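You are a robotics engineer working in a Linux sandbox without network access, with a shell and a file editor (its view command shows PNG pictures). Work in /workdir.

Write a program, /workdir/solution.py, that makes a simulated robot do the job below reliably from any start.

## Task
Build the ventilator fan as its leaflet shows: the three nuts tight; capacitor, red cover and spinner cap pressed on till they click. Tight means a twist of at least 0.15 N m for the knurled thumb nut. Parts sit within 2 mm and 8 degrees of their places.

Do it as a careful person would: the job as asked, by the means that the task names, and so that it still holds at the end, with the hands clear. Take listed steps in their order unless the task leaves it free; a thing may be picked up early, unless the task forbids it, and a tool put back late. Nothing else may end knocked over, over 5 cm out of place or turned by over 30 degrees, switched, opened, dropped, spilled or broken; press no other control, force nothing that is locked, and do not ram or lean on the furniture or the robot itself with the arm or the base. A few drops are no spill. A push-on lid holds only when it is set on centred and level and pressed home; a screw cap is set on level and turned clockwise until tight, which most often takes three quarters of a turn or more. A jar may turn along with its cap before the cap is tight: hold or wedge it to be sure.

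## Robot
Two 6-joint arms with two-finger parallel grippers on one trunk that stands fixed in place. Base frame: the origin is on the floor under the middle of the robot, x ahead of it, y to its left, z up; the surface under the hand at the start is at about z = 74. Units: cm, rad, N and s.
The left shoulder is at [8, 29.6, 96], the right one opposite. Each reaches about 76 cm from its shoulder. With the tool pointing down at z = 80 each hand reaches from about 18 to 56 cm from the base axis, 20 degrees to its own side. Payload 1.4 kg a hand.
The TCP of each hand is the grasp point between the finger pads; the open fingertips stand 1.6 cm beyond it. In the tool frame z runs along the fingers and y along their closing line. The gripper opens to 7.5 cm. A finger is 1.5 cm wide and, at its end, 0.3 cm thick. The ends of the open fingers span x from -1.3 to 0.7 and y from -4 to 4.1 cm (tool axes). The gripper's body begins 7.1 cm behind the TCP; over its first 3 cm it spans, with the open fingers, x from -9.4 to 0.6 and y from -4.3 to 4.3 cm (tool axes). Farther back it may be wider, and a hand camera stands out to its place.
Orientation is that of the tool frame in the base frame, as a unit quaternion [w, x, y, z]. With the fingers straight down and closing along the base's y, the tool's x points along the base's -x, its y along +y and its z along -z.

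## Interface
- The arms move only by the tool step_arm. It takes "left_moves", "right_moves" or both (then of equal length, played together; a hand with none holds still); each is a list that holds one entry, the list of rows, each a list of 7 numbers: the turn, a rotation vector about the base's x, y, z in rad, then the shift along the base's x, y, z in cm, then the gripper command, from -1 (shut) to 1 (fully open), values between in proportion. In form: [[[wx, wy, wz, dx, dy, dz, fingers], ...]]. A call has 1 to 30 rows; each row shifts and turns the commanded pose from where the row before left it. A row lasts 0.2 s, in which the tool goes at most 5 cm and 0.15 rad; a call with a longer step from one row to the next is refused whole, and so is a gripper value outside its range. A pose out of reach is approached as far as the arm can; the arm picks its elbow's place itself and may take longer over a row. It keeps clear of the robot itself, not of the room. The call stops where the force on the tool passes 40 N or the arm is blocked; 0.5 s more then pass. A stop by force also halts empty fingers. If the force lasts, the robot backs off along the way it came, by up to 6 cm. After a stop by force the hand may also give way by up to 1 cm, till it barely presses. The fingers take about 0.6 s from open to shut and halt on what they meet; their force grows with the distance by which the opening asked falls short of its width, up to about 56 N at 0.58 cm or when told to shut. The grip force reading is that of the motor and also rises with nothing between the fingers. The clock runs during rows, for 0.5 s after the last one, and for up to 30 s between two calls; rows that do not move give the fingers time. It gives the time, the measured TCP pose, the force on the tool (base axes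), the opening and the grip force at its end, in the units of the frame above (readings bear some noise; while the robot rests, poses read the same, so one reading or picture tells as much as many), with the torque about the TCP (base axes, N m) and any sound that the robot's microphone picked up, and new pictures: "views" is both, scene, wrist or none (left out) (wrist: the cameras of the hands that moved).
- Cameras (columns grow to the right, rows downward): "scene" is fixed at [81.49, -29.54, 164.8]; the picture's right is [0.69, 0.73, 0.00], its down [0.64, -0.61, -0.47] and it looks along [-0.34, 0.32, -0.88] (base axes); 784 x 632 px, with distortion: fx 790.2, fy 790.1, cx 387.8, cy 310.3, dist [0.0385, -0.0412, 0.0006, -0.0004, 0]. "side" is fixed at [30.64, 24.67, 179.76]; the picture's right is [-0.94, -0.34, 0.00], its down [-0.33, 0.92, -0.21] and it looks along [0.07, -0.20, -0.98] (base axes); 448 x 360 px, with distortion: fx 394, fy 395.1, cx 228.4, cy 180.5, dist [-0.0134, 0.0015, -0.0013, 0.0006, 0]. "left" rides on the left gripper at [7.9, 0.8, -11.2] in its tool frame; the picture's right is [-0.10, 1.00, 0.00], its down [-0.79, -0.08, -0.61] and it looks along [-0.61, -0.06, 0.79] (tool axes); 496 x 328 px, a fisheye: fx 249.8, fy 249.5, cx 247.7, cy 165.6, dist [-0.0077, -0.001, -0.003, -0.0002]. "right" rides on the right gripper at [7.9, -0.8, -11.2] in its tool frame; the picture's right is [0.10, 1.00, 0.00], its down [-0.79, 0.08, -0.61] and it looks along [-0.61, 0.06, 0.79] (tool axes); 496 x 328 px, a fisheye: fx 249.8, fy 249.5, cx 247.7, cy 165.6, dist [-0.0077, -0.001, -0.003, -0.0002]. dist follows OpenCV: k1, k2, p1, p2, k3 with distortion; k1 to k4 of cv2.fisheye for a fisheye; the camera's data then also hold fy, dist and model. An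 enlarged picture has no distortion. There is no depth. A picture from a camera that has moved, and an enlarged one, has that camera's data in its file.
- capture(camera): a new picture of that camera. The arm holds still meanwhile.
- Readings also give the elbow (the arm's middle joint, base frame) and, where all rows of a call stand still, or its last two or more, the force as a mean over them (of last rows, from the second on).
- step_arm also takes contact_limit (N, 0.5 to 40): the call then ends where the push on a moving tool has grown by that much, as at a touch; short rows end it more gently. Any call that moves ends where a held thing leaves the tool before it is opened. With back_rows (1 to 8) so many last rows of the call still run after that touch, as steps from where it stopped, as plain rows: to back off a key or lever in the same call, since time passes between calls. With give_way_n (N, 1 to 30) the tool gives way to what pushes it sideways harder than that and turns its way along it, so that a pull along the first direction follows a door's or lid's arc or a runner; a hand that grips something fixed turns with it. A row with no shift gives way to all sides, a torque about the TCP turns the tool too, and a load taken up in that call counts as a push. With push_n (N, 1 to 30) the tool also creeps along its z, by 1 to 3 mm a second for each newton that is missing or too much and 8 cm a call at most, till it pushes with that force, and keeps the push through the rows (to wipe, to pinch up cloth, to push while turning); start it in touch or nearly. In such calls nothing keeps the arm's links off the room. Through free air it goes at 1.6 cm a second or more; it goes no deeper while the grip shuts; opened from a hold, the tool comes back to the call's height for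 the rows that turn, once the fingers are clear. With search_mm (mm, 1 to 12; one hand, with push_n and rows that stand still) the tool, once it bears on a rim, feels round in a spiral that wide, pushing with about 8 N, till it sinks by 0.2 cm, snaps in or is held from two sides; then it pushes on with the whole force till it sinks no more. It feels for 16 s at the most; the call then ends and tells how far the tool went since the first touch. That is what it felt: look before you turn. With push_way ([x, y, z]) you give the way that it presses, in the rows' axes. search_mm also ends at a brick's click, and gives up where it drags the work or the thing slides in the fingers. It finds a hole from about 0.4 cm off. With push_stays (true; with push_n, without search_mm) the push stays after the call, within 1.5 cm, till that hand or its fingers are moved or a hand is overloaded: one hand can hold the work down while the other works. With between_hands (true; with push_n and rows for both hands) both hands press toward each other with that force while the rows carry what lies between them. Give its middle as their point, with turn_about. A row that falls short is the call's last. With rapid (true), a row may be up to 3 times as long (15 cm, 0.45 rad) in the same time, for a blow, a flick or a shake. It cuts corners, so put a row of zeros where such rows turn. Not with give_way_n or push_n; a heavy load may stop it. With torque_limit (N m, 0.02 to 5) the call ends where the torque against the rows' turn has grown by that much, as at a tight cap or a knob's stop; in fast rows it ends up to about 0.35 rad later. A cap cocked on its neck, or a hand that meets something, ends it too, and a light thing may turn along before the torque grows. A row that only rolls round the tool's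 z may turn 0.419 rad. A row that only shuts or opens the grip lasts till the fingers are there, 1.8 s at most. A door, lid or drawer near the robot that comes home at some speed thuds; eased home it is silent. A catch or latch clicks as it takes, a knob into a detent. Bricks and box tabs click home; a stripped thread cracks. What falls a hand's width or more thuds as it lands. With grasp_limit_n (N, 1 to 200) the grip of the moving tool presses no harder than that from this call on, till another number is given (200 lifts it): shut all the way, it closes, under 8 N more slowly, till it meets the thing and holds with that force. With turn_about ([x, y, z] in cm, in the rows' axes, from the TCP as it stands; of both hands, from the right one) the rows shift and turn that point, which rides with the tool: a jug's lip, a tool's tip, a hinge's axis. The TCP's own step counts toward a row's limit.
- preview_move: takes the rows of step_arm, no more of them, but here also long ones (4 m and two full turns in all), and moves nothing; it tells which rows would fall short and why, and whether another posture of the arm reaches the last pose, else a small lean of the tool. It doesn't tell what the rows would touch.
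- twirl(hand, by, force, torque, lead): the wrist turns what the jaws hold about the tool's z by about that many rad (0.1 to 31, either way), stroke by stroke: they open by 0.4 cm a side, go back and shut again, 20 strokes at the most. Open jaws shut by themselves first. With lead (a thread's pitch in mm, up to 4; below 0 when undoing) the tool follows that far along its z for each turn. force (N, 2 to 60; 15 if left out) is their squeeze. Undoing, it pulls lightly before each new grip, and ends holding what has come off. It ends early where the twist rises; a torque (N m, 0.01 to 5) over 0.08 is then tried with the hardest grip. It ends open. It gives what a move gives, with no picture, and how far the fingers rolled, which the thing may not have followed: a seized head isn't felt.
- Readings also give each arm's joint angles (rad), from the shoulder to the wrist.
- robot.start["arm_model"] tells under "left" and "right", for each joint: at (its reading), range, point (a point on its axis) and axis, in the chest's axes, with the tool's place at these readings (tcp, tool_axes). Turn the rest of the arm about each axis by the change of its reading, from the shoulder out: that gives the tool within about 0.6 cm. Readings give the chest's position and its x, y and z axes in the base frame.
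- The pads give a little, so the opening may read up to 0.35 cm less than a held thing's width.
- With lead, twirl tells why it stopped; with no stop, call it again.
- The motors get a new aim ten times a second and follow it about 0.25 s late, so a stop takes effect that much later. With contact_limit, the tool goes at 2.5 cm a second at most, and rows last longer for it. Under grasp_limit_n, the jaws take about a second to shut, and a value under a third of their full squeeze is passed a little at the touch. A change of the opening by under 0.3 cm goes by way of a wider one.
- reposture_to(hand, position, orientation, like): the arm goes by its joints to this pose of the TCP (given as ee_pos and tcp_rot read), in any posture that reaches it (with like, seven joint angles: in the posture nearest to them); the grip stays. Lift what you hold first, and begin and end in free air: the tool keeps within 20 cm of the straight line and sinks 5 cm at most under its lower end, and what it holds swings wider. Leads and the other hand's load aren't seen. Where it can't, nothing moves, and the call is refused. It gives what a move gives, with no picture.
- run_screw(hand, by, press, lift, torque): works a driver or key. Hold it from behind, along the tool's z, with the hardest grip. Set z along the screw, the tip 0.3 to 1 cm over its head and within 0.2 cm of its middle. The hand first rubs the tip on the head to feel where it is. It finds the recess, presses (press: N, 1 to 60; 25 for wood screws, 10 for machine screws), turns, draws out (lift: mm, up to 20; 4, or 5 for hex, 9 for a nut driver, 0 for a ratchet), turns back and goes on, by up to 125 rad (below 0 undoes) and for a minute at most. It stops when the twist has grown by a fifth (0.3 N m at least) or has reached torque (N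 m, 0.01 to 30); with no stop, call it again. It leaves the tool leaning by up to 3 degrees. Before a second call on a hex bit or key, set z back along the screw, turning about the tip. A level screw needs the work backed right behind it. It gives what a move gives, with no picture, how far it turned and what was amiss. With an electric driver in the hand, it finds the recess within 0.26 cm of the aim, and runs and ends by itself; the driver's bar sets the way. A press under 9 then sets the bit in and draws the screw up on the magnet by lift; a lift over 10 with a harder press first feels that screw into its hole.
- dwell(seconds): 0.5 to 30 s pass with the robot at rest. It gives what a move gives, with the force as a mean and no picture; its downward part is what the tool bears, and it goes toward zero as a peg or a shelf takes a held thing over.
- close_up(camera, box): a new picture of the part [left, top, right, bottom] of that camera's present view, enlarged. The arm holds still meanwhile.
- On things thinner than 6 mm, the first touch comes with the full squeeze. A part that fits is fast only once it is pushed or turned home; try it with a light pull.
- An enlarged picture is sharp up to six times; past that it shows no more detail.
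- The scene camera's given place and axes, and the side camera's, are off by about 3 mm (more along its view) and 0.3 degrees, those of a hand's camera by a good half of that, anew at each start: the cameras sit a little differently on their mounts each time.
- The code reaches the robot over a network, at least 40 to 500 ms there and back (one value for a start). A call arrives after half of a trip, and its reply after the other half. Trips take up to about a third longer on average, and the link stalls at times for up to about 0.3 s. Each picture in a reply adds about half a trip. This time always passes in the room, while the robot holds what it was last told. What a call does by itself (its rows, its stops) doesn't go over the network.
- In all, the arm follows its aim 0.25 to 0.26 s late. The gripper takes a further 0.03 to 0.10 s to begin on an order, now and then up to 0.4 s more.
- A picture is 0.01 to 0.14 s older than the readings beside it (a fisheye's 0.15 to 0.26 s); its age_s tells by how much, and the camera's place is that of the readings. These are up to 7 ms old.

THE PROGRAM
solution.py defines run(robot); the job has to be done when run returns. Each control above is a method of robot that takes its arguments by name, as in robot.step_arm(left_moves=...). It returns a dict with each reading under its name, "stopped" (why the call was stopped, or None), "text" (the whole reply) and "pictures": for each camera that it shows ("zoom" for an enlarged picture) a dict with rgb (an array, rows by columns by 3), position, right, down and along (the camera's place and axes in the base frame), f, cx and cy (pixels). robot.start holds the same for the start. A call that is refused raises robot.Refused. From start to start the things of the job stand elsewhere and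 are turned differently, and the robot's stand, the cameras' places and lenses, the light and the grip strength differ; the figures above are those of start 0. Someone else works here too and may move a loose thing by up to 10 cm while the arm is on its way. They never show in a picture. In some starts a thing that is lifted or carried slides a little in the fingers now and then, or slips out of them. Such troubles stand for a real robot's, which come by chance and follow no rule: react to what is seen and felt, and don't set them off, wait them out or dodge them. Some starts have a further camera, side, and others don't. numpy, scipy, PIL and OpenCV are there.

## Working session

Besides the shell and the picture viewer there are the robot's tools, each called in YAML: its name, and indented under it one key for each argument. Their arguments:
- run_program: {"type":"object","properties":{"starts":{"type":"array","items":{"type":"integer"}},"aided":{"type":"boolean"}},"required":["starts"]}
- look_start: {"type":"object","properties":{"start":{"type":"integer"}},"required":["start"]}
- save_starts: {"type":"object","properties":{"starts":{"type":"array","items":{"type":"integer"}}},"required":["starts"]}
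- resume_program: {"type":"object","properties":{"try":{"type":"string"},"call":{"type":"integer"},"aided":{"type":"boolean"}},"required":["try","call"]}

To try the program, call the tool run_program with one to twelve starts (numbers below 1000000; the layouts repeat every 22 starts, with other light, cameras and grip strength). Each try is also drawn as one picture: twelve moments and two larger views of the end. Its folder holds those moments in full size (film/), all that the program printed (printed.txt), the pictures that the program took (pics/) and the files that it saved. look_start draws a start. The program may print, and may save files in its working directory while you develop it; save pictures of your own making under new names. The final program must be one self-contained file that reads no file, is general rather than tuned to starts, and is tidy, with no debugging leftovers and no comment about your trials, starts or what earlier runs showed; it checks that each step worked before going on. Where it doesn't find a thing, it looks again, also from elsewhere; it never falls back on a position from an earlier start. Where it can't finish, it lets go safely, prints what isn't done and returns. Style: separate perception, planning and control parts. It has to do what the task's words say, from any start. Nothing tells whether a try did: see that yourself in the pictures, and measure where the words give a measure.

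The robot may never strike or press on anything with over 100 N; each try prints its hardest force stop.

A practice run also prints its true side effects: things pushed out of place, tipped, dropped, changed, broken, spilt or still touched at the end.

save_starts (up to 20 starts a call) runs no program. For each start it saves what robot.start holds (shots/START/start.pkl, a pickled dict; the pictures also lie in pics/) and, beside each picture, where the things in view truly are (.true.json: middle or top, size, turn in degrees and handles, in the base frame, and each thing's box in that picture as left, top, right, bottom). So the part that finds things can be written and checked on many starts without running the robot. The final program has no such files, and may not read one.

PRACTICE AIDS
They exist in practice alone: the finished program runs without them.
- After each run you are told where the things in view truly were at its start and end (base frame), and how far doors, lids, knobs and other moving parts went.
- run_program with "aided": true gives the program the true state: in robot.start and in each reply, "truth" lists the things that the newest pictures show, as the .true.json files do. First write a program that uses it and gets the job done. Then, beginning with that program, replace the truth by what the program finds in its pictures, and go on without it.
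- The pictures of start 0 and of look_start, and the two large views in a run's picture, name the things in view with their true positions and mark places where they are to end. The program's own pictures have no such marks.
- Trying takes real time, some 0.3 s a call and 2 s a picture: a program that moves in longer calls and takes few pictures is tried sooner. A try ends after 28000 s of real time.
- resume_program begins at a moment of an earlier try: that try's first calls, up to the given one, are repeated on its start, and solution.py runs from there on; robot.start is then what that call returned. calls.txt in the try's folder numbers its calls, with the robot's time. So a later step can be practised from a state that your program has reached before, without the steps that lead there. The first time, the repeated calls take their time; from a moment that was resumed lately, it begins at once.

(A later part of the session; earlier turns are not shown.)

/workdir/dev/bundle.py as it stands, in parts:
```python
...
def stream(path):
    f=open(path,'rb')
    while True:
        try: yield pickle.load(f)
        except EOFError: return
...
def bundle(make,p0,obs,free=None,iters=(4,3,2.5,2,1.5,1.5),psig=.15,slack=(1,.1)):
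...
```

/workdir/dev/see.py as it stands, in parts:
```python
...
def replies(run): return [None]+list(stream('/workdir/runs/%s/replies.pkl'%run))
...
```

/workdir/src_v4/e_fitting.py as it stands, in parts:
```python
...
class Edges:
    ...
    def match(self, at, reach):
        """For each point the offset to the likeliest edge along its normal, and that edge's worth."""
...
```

```bash
cd /workdir && cat dev/ts.sh dev/tr.sh dev/see2.py; ls runs | tail -14; tail -60 runs/016_start222/trace.txt | cut -c1-200
```

```text
#!/bin/bash
# ts.sh run from to width: short trace without fits
awk -v a=$2 -v b=$3 '$1+0>=a && $1+0<=b && /^[0-9]/' /workdir/runs/$1/trace.txt | grep -vE " fit [a-z ]+ s[0-9]| fit s[0-9]|find_frame False|recover $|  hover |close_in|let_go|  h [0-9-]|pass_gate|calibrate| lower " | sed -E 's/^([0-9]+) [0-9]+ +/\1 /; s/ +/ /g; s/\[ /[/g' | cut -c1-${4:-130}
#!/bin/bash
# tr.sh run from to
awk -v a=$2 -v b=$3 '$1+0>=a && $1+0<=b && /^[0-9]/' /workdir/runs/$1/trace.txt | grep -vE "fit frame|find_frame False|recover $|  hover " | sed -E 's/^([0-9]+) [0-9]+ +/\1 /; s/ +/ /g; s/\[ /[/g' | cut -c1-${4:-150}
exec(open('/workdir/dev/see.py').read().split("if __name__")[0])
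ims=[];labs=[]
for a in sys.argv[2:]:
    run,ns=a.split(':');run=[r for r in sorted(os.listdir('/workdir/runs')) if r.endswith('_start'+run)][-1];P=picfiles(run)
    for n in ns.split(','): ims.append(cv2.imread(P[int(n)])[...,::-1]);labs.append(run.split('start')[1]+':'+n)
cols=int(sys.argv[1]);sheet(ims,'see',cols,1280//cols,labs)
015_start172
015_start173
016_start220
016_start221
016_start222
016_start223
016_start224
016_start225
016_start230
016_start231
016_start232
016_start233
016_start234
016_start239
906 1462   close_in 2 [ 0.06 -0.01 -0.01] 0.2
907 1464   let_go R
910 1466   fit propeller s0.41 sh1.00 d [ 0.03  0.13 -0.01] [-0. -0. -0.] chi0
910 1466  take Fitting R propeller[ 45.5 -25.9  74. ] cost 0.0 tilt0 w3.0 o4.6
912 1470   fit propeller s0.53 sh0.94 d [ 0.05 -0.1   0.01] [-0.  -0.   0.1] chi0
915 1474   close_in 3 [-0.05 -0.02  0.  ] 0.1
918 1476   fit propeller s0.51 sh0.84 d [ 0.06 -0.04  0.04] [-0.2 -0.3  0. ] chi0
918 1476  held w2.83 [-0.    0.03 -0.05 -0.    0.01 -0.  ]
918 1476  set_in Fitting R propeller[ 45.2 -26.   75.1] cost 0.0 tilt0 w3.0 o4.6
919 1480   pass_gate 2.83 -0.00
920 1480    fit propeller s0.47 sh0.83 d [ 0.01 -0.03  0.01] [-0.2 -0.   0.1] chi0
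921 1480    fit frame s0.50 sh0.18 d [-0.08 -0.03 -0.01] [-0.  -0.   0.4] chi0
922 1480    fit rotor s0.00 sh0.00 d [0. 0. 0.] [0. 0. 0.] chi0
928 1488    close_in 6 [0.03 0.02 0.05] 0.7
931 1492    lower -0.00 -> True
931 1492      h 0.02 F [0.2, -0.8, 2.9]
931 1492  let_go R
934 1495    fit frame s0.55 sh0.25 d [-0.03 -0.03  0.01] [ 0.  -0.  -0.1] chi0
935 1495    fit propeller s0.47 sh0.93 d [ 0.03 -0.04  0.01] [ 0.  -0.7 -0.1] chi0
935 1495   misfit -> 0.01 0.01
935 1495  secure -> True
935 1495 DONE propeller cpu 81
935 1495 fit step:spinner cap
935 1495  take Errand L cap[63.6  5.8 74. ] cost 1.5 tilt35 w2.2 o3.8
938 1504   fit spinner cap s0.48 sh1.00 d [0.24 0.01 0.08] [-0.1  0.  -0. ] chi1
941 1509   close_in 3 [-0.01  0.06 -0.12] 0.3
944 1511   fit spinner cap s0.37 sh0.85 d [ 0.17 -0.05 -0.07] [ 0.6  0.6 -0.3] chi3
944 1511  held w2.05 [-0.2  -0.03  0.18 -0.01 -0.01  0.01]
944 1511  put_down L [45.5 35.5 74. ]
946 1515   fit spinner cap s0.38 sh0.85 d [-0.03 -0.01  0.01] [-0.1  0.3 -0. ] chi0
948 1518   close_in 2 [ 0.05  0.03 -0.09] 0.2
949 1519   let_go L
952 1522   fit spinner cap s0.48 sh1.00 d [ 0.12  0.04 -0.01] [ 0.   0.1 -0. ] chi0
952 1522  take Fitting L cap[45.6 35.5 74. ] cost 1.7 tilt0 w2.2 o3.8
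954 1526   fit spinner cap s0.67 sh1.00 d [-0.17 -0.03 -0.02] [ 0.3 -0.2 -0. ] chi1
957 1530   close_in 3 [ 0.05  0.05 -0.01] 0.2
960 1532   fit spinner cap s0.46 sh0.75 d [ 0.16  0.03 -0.15] [-0.1  0.6 -0. ] chi3
960 1532  held w2.04 [-0.27 -0.    0.16 -0.   -0.01 -0.  ]
960 1532  set_in Fitting L cap[45.1 35.4 75.1] cost 1.7 tilt0 w2.2 o3.8
961 1537   pass_gate 0.63 0.00
962 1537    fit spinner cap s0.57 sh0.75 d [-0.05 -0.01  0.09] [-0.1  0.3 -0. ] chi0
963 1537    fit frame s0.55 sh0.20 d [ 0.01 -0.01 -0.  ] [-0.   0.  -0.2] chi0
964 1537    fit rotor s0.44 sh0.11 d [ 0.01 -0.    0.01] [ 0.1  0.5 -0. ] chi1
969 1544    close_in 5 [ 0.01 -0.01  0.25] 0.3
970 1545     lower 0.18 -> True
970 1545       h -0.03 F [3.2, -3.5, 3.0]
970 1545     push 14 2.40
971 1548      !! step_arm None heard: snap
972 1551       z 86.38 F [-1.7, 2.2, 6.3]
972 1551    press_in -> True
972 1551  let_go L
974 1554   !! step_arm None heard: pop
976 1555    fit frame s0.44 sh0.20 d [-0.04 -0.06 -0.  ] [-0.   0.   0.1] chi0
977 1555    fit spinner cap s0.05 sh0.66 d [-0.03  0.36 -0.26] [ 2.7  0.2 -0. ] chi16
977 1555   misfit -> None
977 1555  secure -> False
977 1555  survey
989 1562   fit frame s0.46 sh0.36 d [ 0.26 -0.14 -0.  ] [-0.   0.   0.1] chi0
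989 1562  room leaflet[73.8 -2.9 74. ] missing [spinner cap]
989 1562 DONE spinner cap cpu 86
```

```bash
cd /workdir && cat dev/calls.py; python dev/calls.py 016_start222 left 960 978 | cut -c1-220; ls runs/016_start222 runs/016_start222/film
```

```text
import sys;exec(open('/workdir/dev/bundle.py').read())
run,h,a,b=sys.argv[1],sys.argv[2],int(sys.argv[3]),int(sys.argv[4])
R=list(stream(f'/workdir/runs/{run}/replies.pkl'))
for n in range(a,b+1):
    c,k,r=R[n-1]
    if h+'_ee_pos' not in r: print(n,c);continue
    m=np.array(k[h+'_moves'][0]) if h+'_moves' in k else np.zeros((0,7))
    print(n,c[:5],len(m),m[:,3:6].sum(0),np.degrees(m[:,:3].sum(0)).round(1),{a:b for a,b in k.items() if 'moves' not in a and a!='push_way'} or '',r['t'],r[h+'_ee_pos'],r[h+'_ft_force'],r[h+'_wrist_torque'][2],r[h+'_gripper_width'],r['stopped'] or '')
960 close_up
961 step_ 18 [-12.79 -42.87  12.82] [ 2.6  0.8 -0.7]  1537.0 [32.19, -7.42, 90.48] [-2.3, 1.6, -0.1] -0.01 2.04 
962 close_up
963 close_up
964 close_up
965 step_ 3 [-0.21 -0.07 -1.13] [ 0.9  0.2 -0.2]  1538.9 [31.85, -7.41, 89.43] [-0.9, 2.8, -1.0] -0.05 2.04 
966 step_ 3 [ 0.09 -0.12 -0.51] [-0.3 -0.1  0. ]  1540.1 [31.86, -7.47, 88.59] [1.7, -2.0, 0.8] -0.01 2.04 
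967 step_ 3 [ 0.08 -0.09 -0.33] [0. 0. 0.]  1541.3 [31.98, -7.53, 88.55] [-2.0, 2.0, -0.6] -0.04 2.04 
968 step_ 3 [ 0.01 -0.01 -0.32] [0. 0. 0.]  1542.5 [32.01, -7.71, 88.39] [6.6, -8.1, 1.3] -0.06 2.04 
969 step_ 3 [-0.04  0.1  -0.5 ] [0. 0. 0.]  1543.8 [31.97, -7.52, 87.64] [1.2, -0.7, 0.8] -0.01 2.04 
970 step_ 3 [-0.   -0.01 -1.05] [ 0.  0. -0.]  1545.0 [31.96, -7.64, 86.98] [3.2, -3.5, 3.0] -0.04 2.04 
971 step_ 12 [0. 0. 0.] [0. 0. 0.] {'push_n': 14} 1548.0 [31.9, -7.62, 86.71] [3.4, -3.8, 14.4] 0.01 2.04 
972 step_ 10 [0. 0. 0.] [0. 0. 0.] {'push_n': 1} 1550.7 [31.92, -7.62, 86.76] [-1.7, 2.2, 6.3] 0.01 2.04 
973 step_ 2 [0. 0. 0.] [0. 0. 0.]  1551.7 [31.89, -7.63, 85.7] [3.1, -2.7, 5.4] -0.01 2.88 
974 step_ 6 [-0.1   0.12  4.68] [-0.6 -0.4  0. ]  1553.5 [31.84, -7.46, 88.63] [-0.6, 1.9, -2.0] -0.01 2.88 
975 step_ 3 [-0.07 -0.06  1.71] [-1.  -0.5 -0.1]  1554.7 [31.86, -7.46, 90.32] [-0.9, 0.0, -1.1] 0.0 2.88 
976 close_up
977 close_up
978 step_ 16 [-11.47  37.52  13.95] [  2.4 -13.8  -9. ]  1559.1 [20.54, 29.92, 104.82] [4.5, 1.4, 3.1] -0.09 2.88 
runs/016_start222:
calls.txt
film
film.png
fits.pkl
pics
printed.txt
replies.pkl
solution.py
state_f_81.pkl
state_p_44.pkl
state_r_284.pkl
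state_s0_162.pkl
state_s10_497.pkl
state_s11_526.pkl
state_s12_679.pkl
state_s13_752.pkl
state_s14_850.pkl
state_s15_893.pkl
state_s16_935.pkl
state_s17_989.pkl
state_s1_202.pkl
state_s2_228.pkl
state_s3_253.pkl
state_s4_282.pkl
state_s5_340.pkl
state_s6_361.pkl
state_s7_384.pkl
state_s8_423.pkl
state_s9_469.pkl
trace.txt

runs/016_start222/film:
00_0s.png
01_54s.png
02_98s.png
03_166s.png
04_280s.png
05_387s.png
06_595s.png
07_781s.png
08_965s.png
09_1197s.png
10_1404s.png
11_1568s.png
```

```bash
cd /workdir && python dev/see2.py 3 222:962,963,976,977
```

```text
(no output)
```

View /workdir/v/see.jpg

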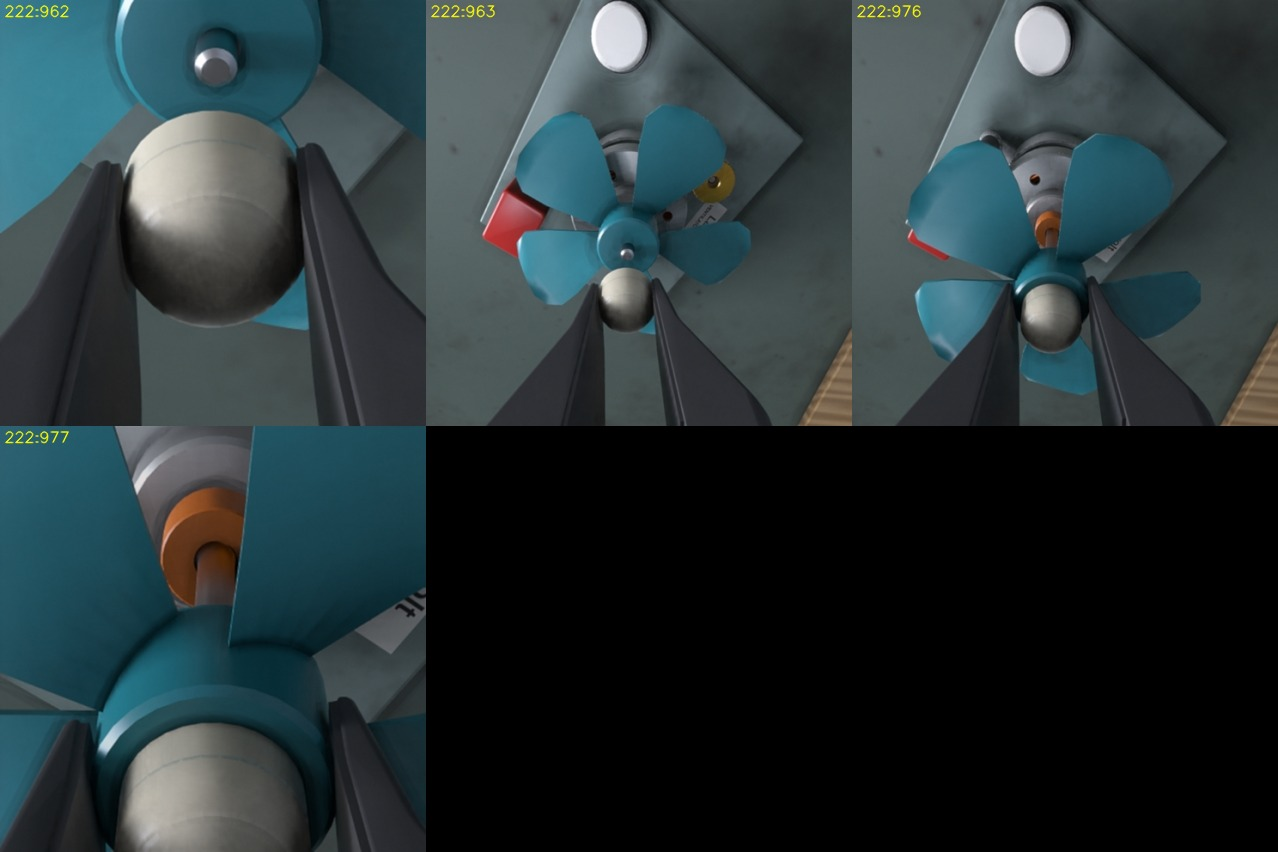

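```bash
cd /workdir && cat > dev/sink.py <<'E'
import sys,re;exec(open('/workdir/dev/bundle.py').read())
rows=[]
for run in sorted(r for r in os.listdir('runs') if r.startswith(sys.argv[1])):
    R=list(stream(f'runs/{run}/replies.pkl'))
    for l in open(f'runs/{run}/trace.txt'):
        m=re.match(r'(\d+) \d+ +let_go (\w)',l)
        if not m: continue
        n=int(m[1]);h={'L':'left','R':'right'}[m[2]]
        k=n
        while h+'_ee_pos' not in R[k-1][2]: k-=1
        a=R[k-1][2];j=n
        while not(R[j][0]=='step_arm' and R[j][2][h+'_gripper_width']>a[h+'_gripper_width']+.2): j+=1
        b=R[j][2]
        rows.append([*a[h+'_ft_force'],*(np.array(b[h+'_ee_pos'])-a[h+'_ee_pos']),b[h+'_ft_force'][2]])
A=np.array(rows)
for lo,hi in ((-9,0),(0,1),(1,2),(2,3),(3,4),(4,5),(5,7),(7,30)):
    s=A[(A[:,2]>=lo)&(A[:,2]<hi)]
    if len(s): print(lo,hi,len(s),'dz mean %.2f min %.2f'%(s[:,5].mean(),s[:,5].min()),'dxy %.2f max %.2f'%(np.hypot(s[:,3],s[:,4]).mean(),np.hypot(s[:,3],s[:,4]).max()),'F after %.1f'%s[:,6].mean())
E
python dev/sink.py 016; grep -h "heard" runs/016*/trace.txt | sed -E 's/.*heard/heard/' | sort | uniq -c
```

```text
-9 0 25 dz mean 0.08 min -0.29 dxy 0.17 max 0.62 F after -1.0
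0 1 18 dz mean -0.09 min -0.37 dxy 0.08 max 0.18 F after 0.5
1 2 58 dz mean -0.11 min -0.39 dxy 0.08 max 0.44 F after 1.1
2 3 76 dz mean -0.10 min -0.38 dxy 0.07 max 0.37 F after 1.2
3 4 37 dz mean -0.14 min -0.48 dxy 0.08 max 0.39 F after 1.5
4 5 10 dz mean -0.10 min -0.45 dxy 0.08 max 0.22 F after 0.6
5 7 19 dz mean -0.18 min -1.06 dxy 0.12 max 0.39 F after 1.8
7 30 14 dz mean -0.50 min -1.83 dxy 0.10 max 0.24 F after 1.1
      1 heard: pop
     31 heard: snap
```

```bash
cd /workdir && grep -n "fit step:fuse\|DONE fuse" runs/016_start224/trace.txt; a=$(grep "fit step:fuse" runs/016_start224/trace.txt | head -1 | cut -d' ' -f1); b=$(grep "DONE fuse" runs/016_start224/trace.txt | head -1 | cut -d' ' -f1); dev/tr.sh 016_start224 $a $((b+40)) 130 | grep -v "close_in\|  h " | tail -90
```

```text
73:98 151 fit step:fuse carrier
79:101 158 fit step:fuse carrier
126:162 238 fit step:fuse carrier
154:203 298 fit step:fuse carrier
159:206 301 DONE fuse carrier cpu 21
100 fit fuse carrier s0.05 sh0.80 d [1.9 0.17 0.02] [0. 0. -2.6] chi10
100 SETBACK the fuse carrier is not where it was
101 fit step:fuse carrier
101 reconsider carrier[35.2 19.6 73.9]
103 fit board s0.51 sh0.74 d [0.14 0.39 0.02] [-0. 0.1 0. ] chi2
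105 fit fuse carrier s0.49 sh1.00 d [0.03 0.02 -0.04] [-0. -0.1 0. ] chi0
105 search L [35.22 19.59 74.94] 5.26 [fuse carrier] -> [carrier[27.9 19. 73.9]]
105 take Fitting L carrier[27.9 19. 73.9] cost 1.4 tilt0 w2.4 o4.0
107 fit fuse carrier s0.66 sh1.00 d [0.05 -0.01 0.04] [-0.1 -0.3 -0.2] chi0
113 fit fuse carrier s0.14 sh0.94 d [-0.38 0.15 0.78] [0.4 2. 1.1] chi40
113 fit fuse carrier s0.41 sh0.75 d [0.36 -0.16 -0.4 ] [0.9 1.9 -0. ] chi1
113 held w2.28 [-0.04 0.43 0.36 -0.04 -0. 0. ]
113 set_in Fitting L carrier[27.9 18.9 75.5] cost 1.5 tilt0 w2.4 o4.0
114 pass_gate 0.57 -0.00
115 fit fuse carrier s0.39 sh0.76 d [0. -0.02 -0.02] [-0.5 -0. 0.1] chi0
121 lower -0.00 -> True
121 h 0.07 F [-1.0, 0.2, 3.9]
121 let_go L
125 fit fuse carrier s0.48 sh1.00 d [0.07 -0.08 0.49] [-1.5 -1.6 1. ] chi3
125 misfit -> 0.49 0.04
125 press_home 0.49 6
131 push 6 3.00
133 z 78.37 F [-1.6, 0.1, 5.4]
137 fit fuse carrier s0.33 sh0.98 d [-0.09 -0.15 0.76] [3.9 -3. 1.4] chi17
137 misfit -> 0.76 0.09
137 press_home 0.76 12
143 push 12 3.00
145 z 78.39 F [-0.3, 0.7, 7.0]
149 fit fuse carrier s0.30 sh0.81 d [-0.12 0.02 0.33] [6.8 -0.5 0.7] chi9
149 misfit -> 0.32 0.12
149 press_home 0.32 20
155 push 20 3.00
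157 z 78.34 F [-0.4, -0.2, 9.4]
161 fit fuse carrier s0.28 sh0.95 d [-0.13 -0.12 0.44] [3.6 -2.1 1.2] chi13
161 misfit -> 0.44 0.07
161 SETBACK the fuse carrier does not sit right
162 fit step:fuse carrier
165 fit fuse carrier s0.50 sh1.00 d [-0.01 0.01 0.55] [2.5 -0.6 0.5] chi3
165 misfit -> 0.55 0.05
165 press_home 0.55 6
171 push 6 3.00
173 z 78.44 F [0.3, -0.7, 5.7]
177 fit fuse carrier s0.33 sh1.00 d [-0.07 -0.15 0.77] [3.1 -3.5 1.6] chi16
177 misfit -> 0.76 0.08
177 press_home 0.76 12
184 push 12 3.00
186 z 78.39 F [1.7, -2.1, 6.8]
190 fit fuse carrier s0.32 sh1.00 d [-0.18 -0.18 0.6 ] [4.7 -3.6 1.8] chi26
190 misfit -> 0.59 0.10
190 press_home 0.59 20
196 push 20 3.00
198 z 78.38 F [-0.6, 0.4, 9.0]
202 fit fuse carrier s0.33 sh0.99 d [-0.08 -0.16 0.71] [4.6 -5.5 2.2] chi23
202 misfit -> 0.71 0.12
202 SETBACK the fuse carrier does not sit right
203 fit step:fuse carrier
206 fit fuse carrier s0.40 sh0.69 d [0.06 0.04 -0.2 ] [-0.9 0.7 0. ] chi2
206 misfit -> -0.20 0.02
206 secure -> True
206 DONE fuse carrier cpu 21
206 fit step:red cover
206 take Fitting R cover[42.8 -35.4 73.8] cost 0.4 tilt0 w3.9 o5.5
209 fit red cover s0.55 sh1.00 d [0.02 0.04 -0.13] [-0.1 0.2 0.9] chi1
216 fit red cover s0.63 sh0.80 d [-0.02 0. 0.02] [0.5 1.3 0.1] chi1
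216 held w3.85 [-0.01 0.07 -0.07 -0.02 -0.01 -0.01]
216 set_in Fitting R cover[42.4 -35.3 75.2] cost 0.4 tilt0 w3.9 o5.5
217 pass_gate 2.40 1.67
218 fit red cover s0.64 sh0.80 d [-0. -0.01 -0.01] [-0.7 -0. -0. ] chi0
225 lower 1.67 -> True
225 h 1.39 F [-0.1, -1.0, 1.9]
225 pass_gate 0.97 0.00
227 wiggle 6
228 !! step_arm None heard: snap
228 lower 0.52 -> True
228 h 0.10 F [0.2, 2.9, 0.8]
228 press_in -> True
228 let_go R
232 fit red cover s0.63 sh1.00 d [-0.01 -0.05 0.05] [-2. -0.7 -0.2] chi1
232 misfit -> 0.05 0.04
232 secure -> True
232 DONE red cover cpu 22
232 fit step:tube
232 take Fitting R tube[44.6 -17.5 74. ] cost 0.5 tilt0 w1.2 o2.8
234 fit tube s0.32 sh1.00 d [-0.1 -0.29 -0.03] [-0.3 -0. -0. ] chi0
240 fit tube s0.31 sh0.52 d [0.21 0.04 0.1 ] [-0. 0. 0.] chi2
240 fit tube s0.37 sh0.49 d [0.26 0.08 -0.03] [-0.4 0.2 0. ] chi1
240 held w1.09 [-0.12 -0.03 -0.05 0. -0. -0.01]
240 set_in Fitting R tube[44.3 -17.9 75.1] cost 0.5 tilt0 w1.2 o2.8
241 pass_gate 5.30 0.00
242 fit tube s0.42 sh0.49 d [0. 0.03 -0.06] [-0.2 -0.1 -0. ] chi0
```

```bash
cd /workdir && python dev/see2.py 4 224:115,124,125,137,161,165,206,218 ; grep -h "misfit" runs/016*/trace.txt | wc -l; for r in runs/016*; do awk '/fit step:fuse/{f=1} f&&/misfit/{printf "%s %s | ", $5,$6} /DONE fuse/{f=0}' $r/trace.txt; echo $r; done; grep -i fuse runs/016*/printed.txt | head
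```

```text
159
-0.02 0.01 | runs/016_start220
0.05 0.02 | runs/016_start221
0.06 0.01 | runs/016_start222
0.02 0.02 | runs/016_start223
0.49 0.04 | 0.76 0.09 | 0.32 0.12 | 0.44 0.07 | 0.55 0.05 | 0.76 0.08 | 0.59 0.10 | 0.71 0.12 | -0.20 0.02 | runs/016_start224
0.01 0.01 | runs/016_start225
-0.00 0.02 | runs/016_start230
0.44 0.06 | 0.07 0.09 | runs/016_start231
0.00 0.01 | runs/016_start232
0.23 0.02 | 0.49 0.01 | -0.09 0.01 | runs/016_start233
0.01 0.01 | runs/016_start234
0.08 0.01 | runs/016_start239
runs/016_start224/printed.txt:Setback: the fuse carrier is not where it was.
runs/016_start224/printed.txt:Setback: the fuse carrier does not sit right.
runs/016_start224/printed.txt:Setback: the fuse carrier does not sit right.
runs/016_start231/printed.txt:Setback: no good grip on the fuse carrier.
runs/016_start231/printed.txt:Setback: no good grip on the fuse carrier.
runs/016_start231/printed.txt:Setback: no good grip on the fuse carrier.
```

View /workdir/v/see.jpg

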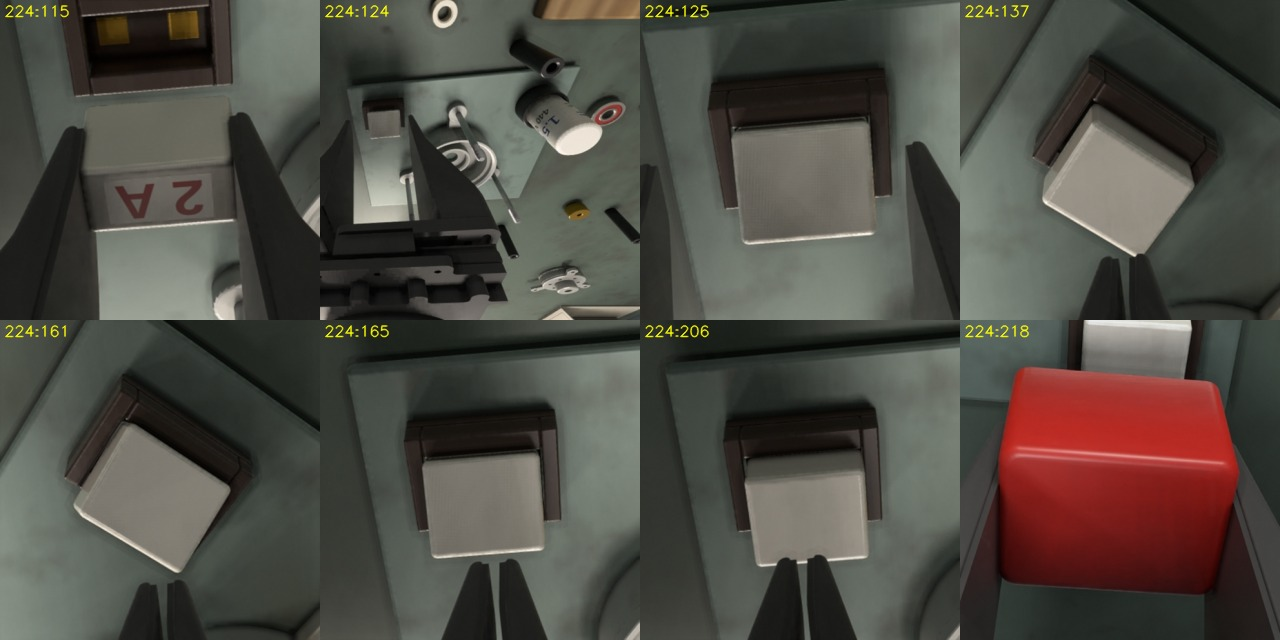

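```bash
cd /workdir && cat src/f_calibration.py; python dev/calls.py 016_start224 left 106 124 | cut -c1-170
```

```text
# ======================================================================================
# Perception: where a hand truly is
# ======================================================================================

class Calibration:
    """Learns from the hand's pictures how the true hand lies off its readings (a Kalman filter).

    The state: joint offsets, sag of the level joints, the base's error, the camera mount's error, an error
    in height that only the stretched arm has and that changes from look to look, and the error in the pose
    of the thing last seen. midlines are the places along the tool's y at which held things have shown the
    middle between the fingers to be.
    """

    OFFSETS, SAG, BASE, MOUNT, FAR, THING = slice(0, 6), slice(6, 9), slice(9, 15), slice(15, 21), 21, slice(22, 28)

    def __init__(self, linkage, mount):
        self.linkage, self.mount = linkage, mount
        self.state = np.zeros(28)
        self.state[self.SAG] = 0.002
        self.spread = np.diag(np.square([0.05] * 6 + [0.0015] * 3 + [1.0, 1.0, 0.15] + [0.002] * 3
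                                        + [0.15] * 3 + [0.003] * 3 + [0.35] + [1] * 6))
        self.last_seen, self.midlines = None, []

    def _bent(self, q, state):
        return state[self.OFFSETS] + np.r_[0, state[self.SAG] * self.linkage.loads(q), 0, 0]

    def _stand(self, state):
        return nudged(pose(None, self.linkage.base), state[self.BASE]) @ pose(None, -self.linkage.base)

    def _lift(self, tool, state):
        return EZ * state[self.FAR] * max(0, norm((tool[:3, 3] - self.linkage.base)[:2]) - 47) / 15

    def tool(self, q, state=None):
        state = self.state if state is None else state
        tool = self._stand(state) @ self.linkage.tool(q + self._bent(q, state))
        return shifted(tool, self._lift(tool, state))

    def lens(self, state=None):
        """The camera's pose in the tool's frame."""
        return nudged(self.mount, (self.state if state is None else state)[self.MOUNT])

    def readings(self, tool, margin=0.02):
        """The joint readings at which the true tool has a pose; None if it is out of reach."""
        true = self.linkage.joints(inverse(self._stand(self.state)) @ shifted(tool, -self._lift(tool, self.state)))
        if true is None or limit_margin(true) < margin:
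            return None
        q = true - self._bent(true - self.state[self.OFFSETS], self.state)
        return q if limit_margin(q) >= margin else None

    def _as_seen(self, q, state):
        """The last seen thing's pose from the camera."""
        return inverse(self.tool(q, state) @ self.lens(state)) @ nudged(self.last_seen, state[self.THING])

    def _slopes(self, q, state, camera):
        here = camera @ self._as_seen(q, state)
        return here, np.column_stack([offset_between(here, camera @ self._as_seen(q, state + 1e-5 * step)) / 1e-5
                                      for step in np.eye(len(state))])

    def regard(self, at, spread):
        """Makes a thing the subject of the next pictures."""
        self.last_seen, self.state[self.THING] = at, 0
        self.spread[self.THING], self.spread[:, self.THING] = 0, 0
        self.spread[self.THING, self.THING] = spread
        for values in (self.state, self.spread, self.spread.T):
            values[self.FAR] *= 0.95
        self.spread[self.FAR, self.FAR] += 0.11 ** 2

    def expect(self, q, noise):
        """The camera's pose, where the subject should appear, and the spread of that."""
        camera = self.tool(q) @ self.lens()
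        here, slopes = self._slopes(q, self.state, camera)
        return camera, here, slopes @ self.spread @ slopes.T + noise

    def learn(self, q, camera, fit, noise):
        """Takes in where the subject did appear, and gives its pose."""
        state = self.state
        for _ in range(3):
            here, slopes = self._slopes(q, state, camera)
            expected = slopes @ self.spread @ slopes.T + noise
            gain = self.spread @ slopes.T @ np.linalg.inv(expected)
            state = self.state + gain @ (offset_between(here, fit.at) + slopes @ (state - self.state))
        kept = np.eye(len(state)) - gain @ slopes
        self.state, self.spread = state, kept @ self.spread @ kept.T + gain @ (noise + fit.spread) @ gain.T
        return nudged(self.last_seen, state[self.THING])


def resting_spread(thing):
    """How a thing at rest may lie off its pose."""
    error, spin = thing.error, 0.3 * thing.error if thing.kind.period else 1e-3
    if thing.tilt < 0.1:
        return spread_of([error, error, 0.06], [0.002, 0.002, spin / max(1, thing.kind.radius / 2)])
    pivot = thing.middle - thing.at[:3, 3]
    if abs(thing.tilt - np.pi / 2) < 0.1:
        return spread_of([error, error, 0.08], [0.02, 0.02, 0.15], pivot=pivot)
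    return spread_of([error, error, 0.25], 0.2, pivot=pivot)


def model_noise(thing, eye):
    """The error that a model's own flaws leave in a fitted pose."""
    sight = thing.middle - eye
    flaw = 0.015 / max(thing.kind.radius, thing.kind.height / 3)
    axes = rot(swing(EZ, unit(sight)))
    return spread_of([0.02, 0.02, flaw * norm(sight)], flaw, axes, thing.middle - thing.at[:3, 3])


def locate(calibration, shot, thing, opening, others, least, again):
    """Corrects a thing's pose, and the calibration, from a hand's picture. It tells whether the thing is there."""
    picture, q = shot
    if thing.rival is not None:
        def misfit(at):
            seen = sight(calibration, shot, Body(thing.solids, at), resting_spread(thing), opening, others)
            return norm(offset_between(at, seen.at)[:3]) - 6 * seen.score
        thing.at, thing.rival = min((thing.at, thing.rival), key=misfit), None
    if not again:
        calibration.regard(thing.at, resting_spread(thing))
    noise = model_noise(thing, picture["position"]) + again * spread_of(0.06, 0.002)
    camera, expected, spread = calibration.expect(q, noise)
    others = [gripper_body(calibration.tool(q), opening), *others]
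    fit = search_pose(View(picture, camera), Body(thing.solids, expected), spread, others)
    offset = offset_between(expected, fit.at)
    if fit.score < least * thing.kind.contrast or fit.share < 0.15 or offset @ np.linalg.solve(spread, offset) > 40:
        return False
    thing.move_to(calibration.learn(q, camera, fit, noise))
    thing.error = 0.25
    return True


def sight(calibration, shot, body, spread, opening, others):
    """Fits a body to a hand's picture and leaves the calibration as it is."""
    picture, q = shot
    tool = calibration.tool(q)
    return search_pose(View(picture, tool @ calibration.lens()), body, spread, [gripper_body(tool, opening), *others])


def locate_held(calibration, shot, thing, hold, centre, opening, others):
    """The tool's pose in the frame of the thing that it holds; None if the picture does not show it.

    centre is a point of the thing that lies midway between the fingers. The shaded side of a white thing
    looks like a finger, so such a thing is taken to lie where others did.
    """
    tool, white = calibration.tool(shot[1]), thing.kind.patch[0] == "white"
    expected = tool @ inverse(hold)
    expected = shifted(expected, tool[:3, 1] * (np.median(calibration.midlines or 0) - carry(inverse(hold), centre)[1]))
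    pinch, across = carry(tool, EZ) - expected[:3, 3], 0.003 if white and calibration.midlines else 0.1
    fits = []
    for slide in (1, 3.5):
        spread = spread_of([0.15 * slide, across, 0.15 * slide], [0.01, 0.06 * slide, 0.01], tool[:3, :3], pinch)
        fits.append(sight(calibration, shot, Body(thing.solids, expected), spread, opening, others))
        if fits[0].score > 0.35:
            break
    fit = fits[-1] if fits[-1].score > 1.25 * fits[0].score else fits[0]
    if fit.score > 0.3 and not white:
        calibration.midlines.append(carry(inverse(tool) @ fit.at, centre)[1])
    return inverse(fit.at) @ tool if fit.score > 0.17 else None


106 step_ 6 [-5.3  -0.3  -8.28] [ 5.2 13.5 -4.3]  162.7 [28.18, 19.33, 79.22] [-1.0, -0.2, 0.8] -0.01 4.01 
107 close_up
108 step_ 3 [ 0.12 -0.17 -1.77] [-0.1  0.7 -0.1]  164.2 [28.17, 19.25, 77.32] [-1.1, 0.5, 0.6] 0.01 4.01 
109 step_ 3 [ 0.06 -0.05 -0.45] [-0.1  0.  -0.1]  165.4 [28.23, 19.18, 76.9] [0.4, 0.6, 1.1] -0.01 4.01 
110 step_ 3 [ 0.01 -0.02 -0.46] [ 0.  0. -0.]  166.6 [28.29, 19.14, 76.41] [0.0, 1.4, 1.0] 0.01 4.01 
111 step_ 2 [0. 0. 0.] [0. 0. 0.]  167.8 [28.26, 19.16, 76.35] [-0.9, 1.5, 1.4] 0.04 2.28 
112 step_ 3 [ 0.06 -0.06  1.96] [ 0.2 -0.4 -0. ]  169.0 [28.28, 19.05, 77.94] [0.5, -0.1, -0.7] -0.02 2.28 
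113 close_up
114 step_ 12 [  1.16 -17.56   2.76] [ -2.8  -1.4 -60.3]  172.5 [29.74, 1.31, 81.15] [2.2, -1.8, -0.9] 0.02 2.28 
115 close_up
116 close_up
117 step_ 3 [-0.19  0.29 -0.78] [ 0.9  0.4 -0.7]  174.2 [29.49, 1.59, 80.44] [-0.6, -0.4, 0.6] 0.05 2.28 
118 step_ 3 [-0.    0.02 -0.52] [ 0.  -0.2  0. ]  175.4 [29.4, 1.68, 79.94] [0.6, 0.0, 0.7] 0.01 2.28 
119 step_ 3 [ 0.05 -0.06 -0.53] [0. 0. 0.]  176.7 [29.51, 1.64, 79.41] [-0.7, 0.8, 0.9] 0.06 2.28 
120 step_ 3 [ 0.   -0.   -0.59] [0. 0. 0.]  177.9 [29.48, 1.63, 78.85] [0.1, 0.1, 1.7] 0.02 2.28 
121 step_ 3 [-0.01  0.   -1.17] [ 0.  0. -0.]  179.1 [29.5, 1.56, 78.09] [-1.0, 0.2, 3.9] -0.03 2.28 
122 step_ 2 [0. 0. 0.] [0. 0. 0.]  180.8 [29.5, 1.62, 78.14] [-0.8, 1.1, 1.1] -0.01 3.9 
123 step_ 4 [-0.03  0.03  2.47] [-0.1  0.1  0. ]  182.2 [29.3, 1.89, 79.45] [-0.7, 1.0, -1.5] -0.07 3.9 
124 close_up
```

```bash
cd /workdir && cat src/e_fitting.py; cat dev/bundle.py | head -40; cat dev/see.py
```

```text
# ======================================================================================
# Perception: pictures, and models fitted to their edges
# ======================================================================================

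class View:
    """An undistorted picture and the pose of its camera (x right, y down, z along the view)."""

    def __init__(self, picture, at=None):
        self.rgb, self.f = picture["rgb"], picture["f"]
        self.centre = np.array([picture["cx"], picture["cy"]])
        self.size = np.array(self.rgb.shape[1::-1])
        self.at = camera_pose(picture) if at is None else at
        self.tensors = {}

    @property
    def eye(self):
        return self.at[:3, 3]

    def project(self, points):
        local = (np.asarray(points, float) - self.eye) @ self.at[:3, :3]
        return self.f * local[..., :2] / np.maximum(local[..., 2:], 1e-3) + self.centre

    def rays(self, pixels):
        flat = (np.asarray(pixels, float) - self.centre) / self.f
        return unit(flat @ self.at[:3, :2].T + self.at[:3, 2])

    def at_height(self, pixels, z):
        rays = self.rays(pixels)
        return self.eye + rays * ((z - self.eye[2]) / rays[..., 2:])

    def shows(self, pixels, margin=3):
        return ((pixels >= margin) & (pixels < self.size - 1 - margin)).all(-1)

    def scale(self, point):
        """Pixels for each cm at a point."""
        return self.f / max((point - self.eye) @ self.at[:3, 2], 1.0)

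    def around(self, pixel, half, most=np.inf):
        """The part of the view round a pixel, made smaller where it would be over so many pixels wide."""
        low = np.clip(np.round(pixel - half), 0, self.size - 32).astype(int)
        (left, top), (right, bottom) = low, np.maximum(pixel + half, low + 32).astype(int)
        scale = min(1.0, most / (2 * half))
        rgb = cv2.resize(self.rgb[top:bottom, left:right], None, fx=scale, fy=scale, interpolation=cv2.INTER_AREA)
        cx, cy = (self.centre - low + 0.5) * scale - 0.5
        return View({"rgb": rgb, "f": self.f * scale, "cx": cx, "cy": cy}, self.at)

    def tensor(self, blur):
        """The structure tensor of the colour gradients, and the brightness around."""
        if blur not in self.tensors:
            image = cv2.GaussianBlur(self.rgb.astype(np.float32), (0, 0), blur)
            grey = cv2.transform(image, np.full((1, 3), 1 / 3))
            image = cv2.transform(image, 1.8 * np.eye(3) - 0.8 / 3)
            gx, gy = (cv2.Sobel(image, cv2.CV_32F, *d, scale=blur / 8) for d in ((1, 0), (0, 1)))
            products = [cv2.transform(p, np.full((1, 3), 1 / 3)) for p in (gx * gx, gx * gy, gy * gy)]
            self.tensors[blur] = cv2.merge(products + [cv2.GaussianBlur(grey, (0, 0), 2 * blur) + 24])
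        return self.tensors[blur]

    def edge_strength(self, pixels, normals, blur):
        """The step in colour across the normals, and its worth from 0 to 1.

        pixels has one row of places for each normal.
        """
        pixels = pixels.astype(np.float32)
        xx, xy, yy, level = cv2.split(cv2.remap(self.tensor(blur), pixels, None, cv2.INTER_LINEAR))
        nx, ny = normals.astype(np.float32).T[..., None]
        across = xx * nx * nx + 2 * xy * nx * ny + yy * ny * ny
        step = np.sqrt(np.maximum(across - 4 * (xx + yy - across), 0))
        return step, step / (step + 0.07 * level + 1e-6)


def camera_pose(picture):
    axes = np.column_stack([picture["right"], picture["down"], picture["along"]])
    return pose(Rotation.from_matrix(axes).as_matrix(), picture["position"])


class Edges:
    """Points on the edges of a body that one view shows, in the body's own frame."""

    def __init__(self, view, body, others=(), pitch=6.0):
        self.view = view
        spacing = pitch / view.scale(body.at[:3, 3])
        eye = carry(inverse(body.at), view.eye)
        found = [edge for solid in body.solids for edge in solid.edges(eye, spacing)]
        points, tangents, weights = (np.concatenate(column) for column in zip(*found))
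        keep = weights > 0
        points, tangents, weights = points[keep], tangents[keep], weights[keep]
        world = carry(body.at, points)
        rays, lengths = unit(world - view.eye), norm(world - view.eye)
        keep = body.cast(view.eye, rays)[0] > lengths - 0.12
        whole = weights[keep].sum()
        keep &= view.shows(view.project(world))
        for other in others:
            keep[keep] = other.cast(view.eye, rays[keep])[0] > lengths[keep] - 0.12
        self.points, self.tangents, self.weights = points[keep], tangents[keep], weights[keep]
        self.share = self.weights.sum() / max(whole, 1e-9)

    def in_picture(self, at):
        world = carry(at, self.points)
        pixels = self.view.project(world)
        along = unit(self.view.project(world + 0.01 * self.tangents @ at[:3, :3].T) - pixels)
        return world, pixels, along[:, ::-1] * [1, -1]

    def match(self, at, reach):
        """For each point the offset to the likeliest edge along its normal, and that edge's worth."""
        world, pixels, normals = self.in_picture(at)
        blur = 0.9 if reach < 5 else 1.6
        stride = max(1.0, reach / 8)
        offsets = np.arange(-int(2 * reach / stride) - 1, int(2 * reach / stride) + 2) * stride
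        step, worth = self.view.edge_strength(pixels[:, None] + offsets[:, None] * normals[:, None], normals, blur)
        before, here, after = step[:, :-2], step[:, 1:-1], step[:, 2:]
        worth = worth[:, 1:-1] * ((here >= before) & (here > after))
        best = (worth * np.exp(-0.5 * (offsets[1:-1] / reach) ** 2)).argmax(1)
        pick = np.arange(len(best)), best
        bend = np.minimum(before[pick] - 2 * here[pick] + after[pick], -1e-9)
        fraction = np.clip(0.5 * (before[pick] - after[pick]) / bend, -0.5, 0.5)
        return world, normals, offsets[1:-1][best] + stride * fraction, worth[pick]

    def score(self, at, tolerance=1.5):
        """From 0 to 1: how well the picture bears the edges out."""
        if not len(self.points):
            return 0.0
        _, _, offsets, worth = self.match(at, tolerance)
        return float((self.weights * worth * np.exp(-0.5 * (offsets / tolerance) ** 2)).sum() / self.weights.sum())

    def best_shifts(self, at, reach, count=1):
        """The shifts in the picture, up to reach pixels, at which the edges fit best."""
        _, pixels, normals = self.in_picture(at)
        some = slice(None, None, max(1, len(pixels) // 160))
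        pixels, normals, weights = pixels[some], normals[some], self.weights[some]
        steps = np.arange(-int(reach / 3), int(reach / 3) + 1) * 3.0
        shifts = np.stack(np.meshgrid(steps, steps), -1).reshape(-1, 2)
        scores = weights @ self.view.edge_strength(pixels[:, None] + shifts, normals, 1.6)[1] / weights.sum()
        found = []
        for _ in range(count):
            best = scores.argmax()
            found.append((scores[best], shifts[best]))
            scores[norm(shifts - shifts[best]) < 8] = -1
        return found


class Fit:
    def __init__(self, at, score, share, spread):
        self.at, self.score, self.share, self.spread = at, score, share, spread


def fit_pose(view, body, spread, others=(), reach=8.0):
    """Moves a body till its edges lie on those of the picture, no farther than its spread makes likely."""
    at, stiffness = body.at, np.linalg.inv(spread)
    radii = [radius for radius in reach * 0.7 ** np.arange(12) if radius > 1.6] + [1.5, 1.5]
    for step, radius in enumerate(radii):
        if step in (0, len(radii) // 2):
            edges = Edges(view, Body(body.solids, at), others)
            if len(edges.points) < 6:
                return Fit(at, 0.0, 0.0, spread)
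        world, normals, offsets, worth = edges.match(at, radius)
        local = (world - view.eye) @ view.at[:3, :3]
        depth = local[:, 2:]
        slopes = np.hstack([normals, -(normals * local[:, :2]).sum(1, keepdims=True) / depth])
        slopes = slopes * view.f / depth @ view.at[:3, :3].T
        slopes = np.hstack([slopes, np.cross(world - at[:3, 3], slopes)])
        away, move = offset_between(body.at, at), np.zeros(6)
        for _ in range(4):
            misses = (offsets - slopes @ move) / (0.6 * radius)
            trust = edges.weights * worth ** 2 / (1 + misses ** 2) ** 2 / (2 + radius ** 2)
            system = slopes.T * trust @ slopes + stiffness
            move = np.linalg.solve(system, slopes.T @ (trust * offsets) - stiffness @ away)
        at = nudged(at, move)
    return Fit(at, edges.score(at), edges.share, np.linalg.inv(system))


def search_pose(view, body, spread, others=()):
    """As fit_pose, for a body that may appear many pixels off."""
    edges = Edges(view, body, others)
    if len(edges.points) < 8:
        return Fit(body.at, 0.0, 0.0, spread)
    middle = carry(body.at, edges.points.mean(0))
    moves = np.vstack([np.eye(3), np.cross(np.eye(3), middle - body.at[:3, 3])])
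    slopes = (view.project(middle + 0.01 * moves) - view.project(middle)).T / 0.01
    in_picture = slopes @ spread @ slopes.T
    reach = np.clip(3 * np.sqrt(np.linalg.eigvalsh(in_picture)[-1]), 9, 130)
    starts = [nudged(body.at, spread @ slopes.T @ np.linalg.solve(in_picture, shift))
              for _, shift in edges.best_shifts(body.at, reach, 3)]
    fits = [fit_pose(view, Body(body.solids, start), spread, others) for start in starts]
    return max(fits, key=lambda fit: fit.score * min(1, fit.share / edges.share))


exec(open('/workdir/dev/lib.py').read())
from scipy.spatial import cKDTree
BYNAME={v.name:v for v in list(globals().values()) if isinstance(v,Kind)}
def stream(path):
    f=open(path,'rb')
    while True:
        try: yield pickle.load(f)
        except EOFError: return
def zoom_files(run):
    ns=[k+1 for k,r in enumerate(stream(f'/workdir/runs/{run}/replies.pkl')) if r[0]=='close_up']
    fs=sorted(glob.glob(f'/workdir/runs/{run}/pics/*_zoom.png'),key=lambda p:int(os.path.basename(p).split('_')[0]))
    return dict(zip(ns,fs))
def fits(run,name=None):
    out=[];files=zoom_files(run)
    for e in stream(f'/workdir/runs/{run}/fits.pkl'):
        if name and e['name']!=[name]: continue
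        p=files.get(e['n'])
        if p is None: continue
        rgb=cv2.imread(p)[...,::-1].copy()
        e['view']=View(dict(rgb=rgb,f=e['f'],cx=e['c'][0],cy=e['c'][1]),e['cam'])
        e['others']=[Thing(BYNAME[n],a) if isinstance(n,str) else gripper_body(a,n/10) for n,a in e['others'] if n is not None]
        out.append(e)
    return out
def bundle(make,p0,obs,free=None,iters=(4,3,2.5,2,1.5,1.5),psig=.15,slack=(1,.1)):
    free=free or list(p0);p=dict(p0);SP=spread_of(*slack)
    for rad in iters:
        S=make(p);n=len(free);A=np.eye(n)/psig**2;b=-np.array([p[k]-p0[k] for k in free])/psig**2
        DS=[make({**p,k:p[k]+1e-4}) for k in free];sc=[]
        for o in obs:
            v,oth=o['view'],o['others'];sp_=o.get('sp',SP)
            f=fit_pose(v,Body(S,o.get('anchor',o['at'])),sp_,oth,reach=max(rad,6) if 'anchor' in o else rad);at=o['at']=f.at;sc.append(f.score)
            e=Edges(v,Body(S,at),oth);eye=carry(inverse(at),v.eye);sp=6/v.scale(at[:3,3])
            if len(e.points)<8: continue
            allp=lambda S_:np.concatenate([x[0] for s in S_ for x in s.edges(eye,sp)])
            P=allp(S);idx=cKDTree(P).query(e.points)[1]
            world,nr,off,worth=e.match(at,rad)
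            loc=(world-v.eye)@v.at[:3,:3];d=loc[:,2:]
            sl=np.hstack([nr,-(nr*loc[:,:2]).sum(1,keepdims=True)/d])*v.f/d@v.at[:3,:3].T
            Jp=np.hstack([sl,np.cross(world-at[:3,3],sl)]);Jd=np.zeros((len(idx),n))
            for j,D in enumerate(DS):
# see.py run name call... : pictures of these calls (the picture taken at or just before), and truth
exec(open('/workdir/dev/lib.py').read())
def stream(path):
    with open(path,'rb') as f:
        while True:
            try: yield pickle.load(f)
            except EOFError: return
def replies(run): return [None]+list(stream('/workdir/runs/%s/replies.pkl'%run))
def picfiles(run):
    R=replies(run);fs=sorted((f for f in glob.glob('/workdir/runs/%s/pics/*.png'%run) if not os.path.basename(f).startswith('000')),key=lambda f:int(os.path.basename(f).split('_')[0]))
    ns=[n for n,r in enumerate(R) if r and r[2]['pictures']];return dict(zip(ns,fs))
def truths(run,name):
    last=None
    for n,r in enumerate(replies(run)):
        if r and r[2].get('truth'):
            T=r[2]['truth'];T=T['things'] if isinstance(T,dict) else T
            yield n,[(t['centre'],t.get('tilt'),t.get('yaw')) for t in T if name in t['name']]
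if __name__=='__main__':
    run,name=sys.argv[1:3];P=picfiles(run);ns=[]
    for a in sys.argv[3:]:
        lo,hi=map(int,a.split('-')) if '-' in a else (int(a),int(a));ns+=[n for n in P if lo<=n<=hi]
    sheet([cv2.imread(P[n])[...,::-1] for n in ns],'see',cols=min(4,len(ns)) if len(ns)!=6 else 3,size=320 if len(ns)>3 and len(ns)!=6 else 420,labels=ns)
    if name!='-':
        for n,t in truths(run,name):
            if n in ns: print(n,t)
```

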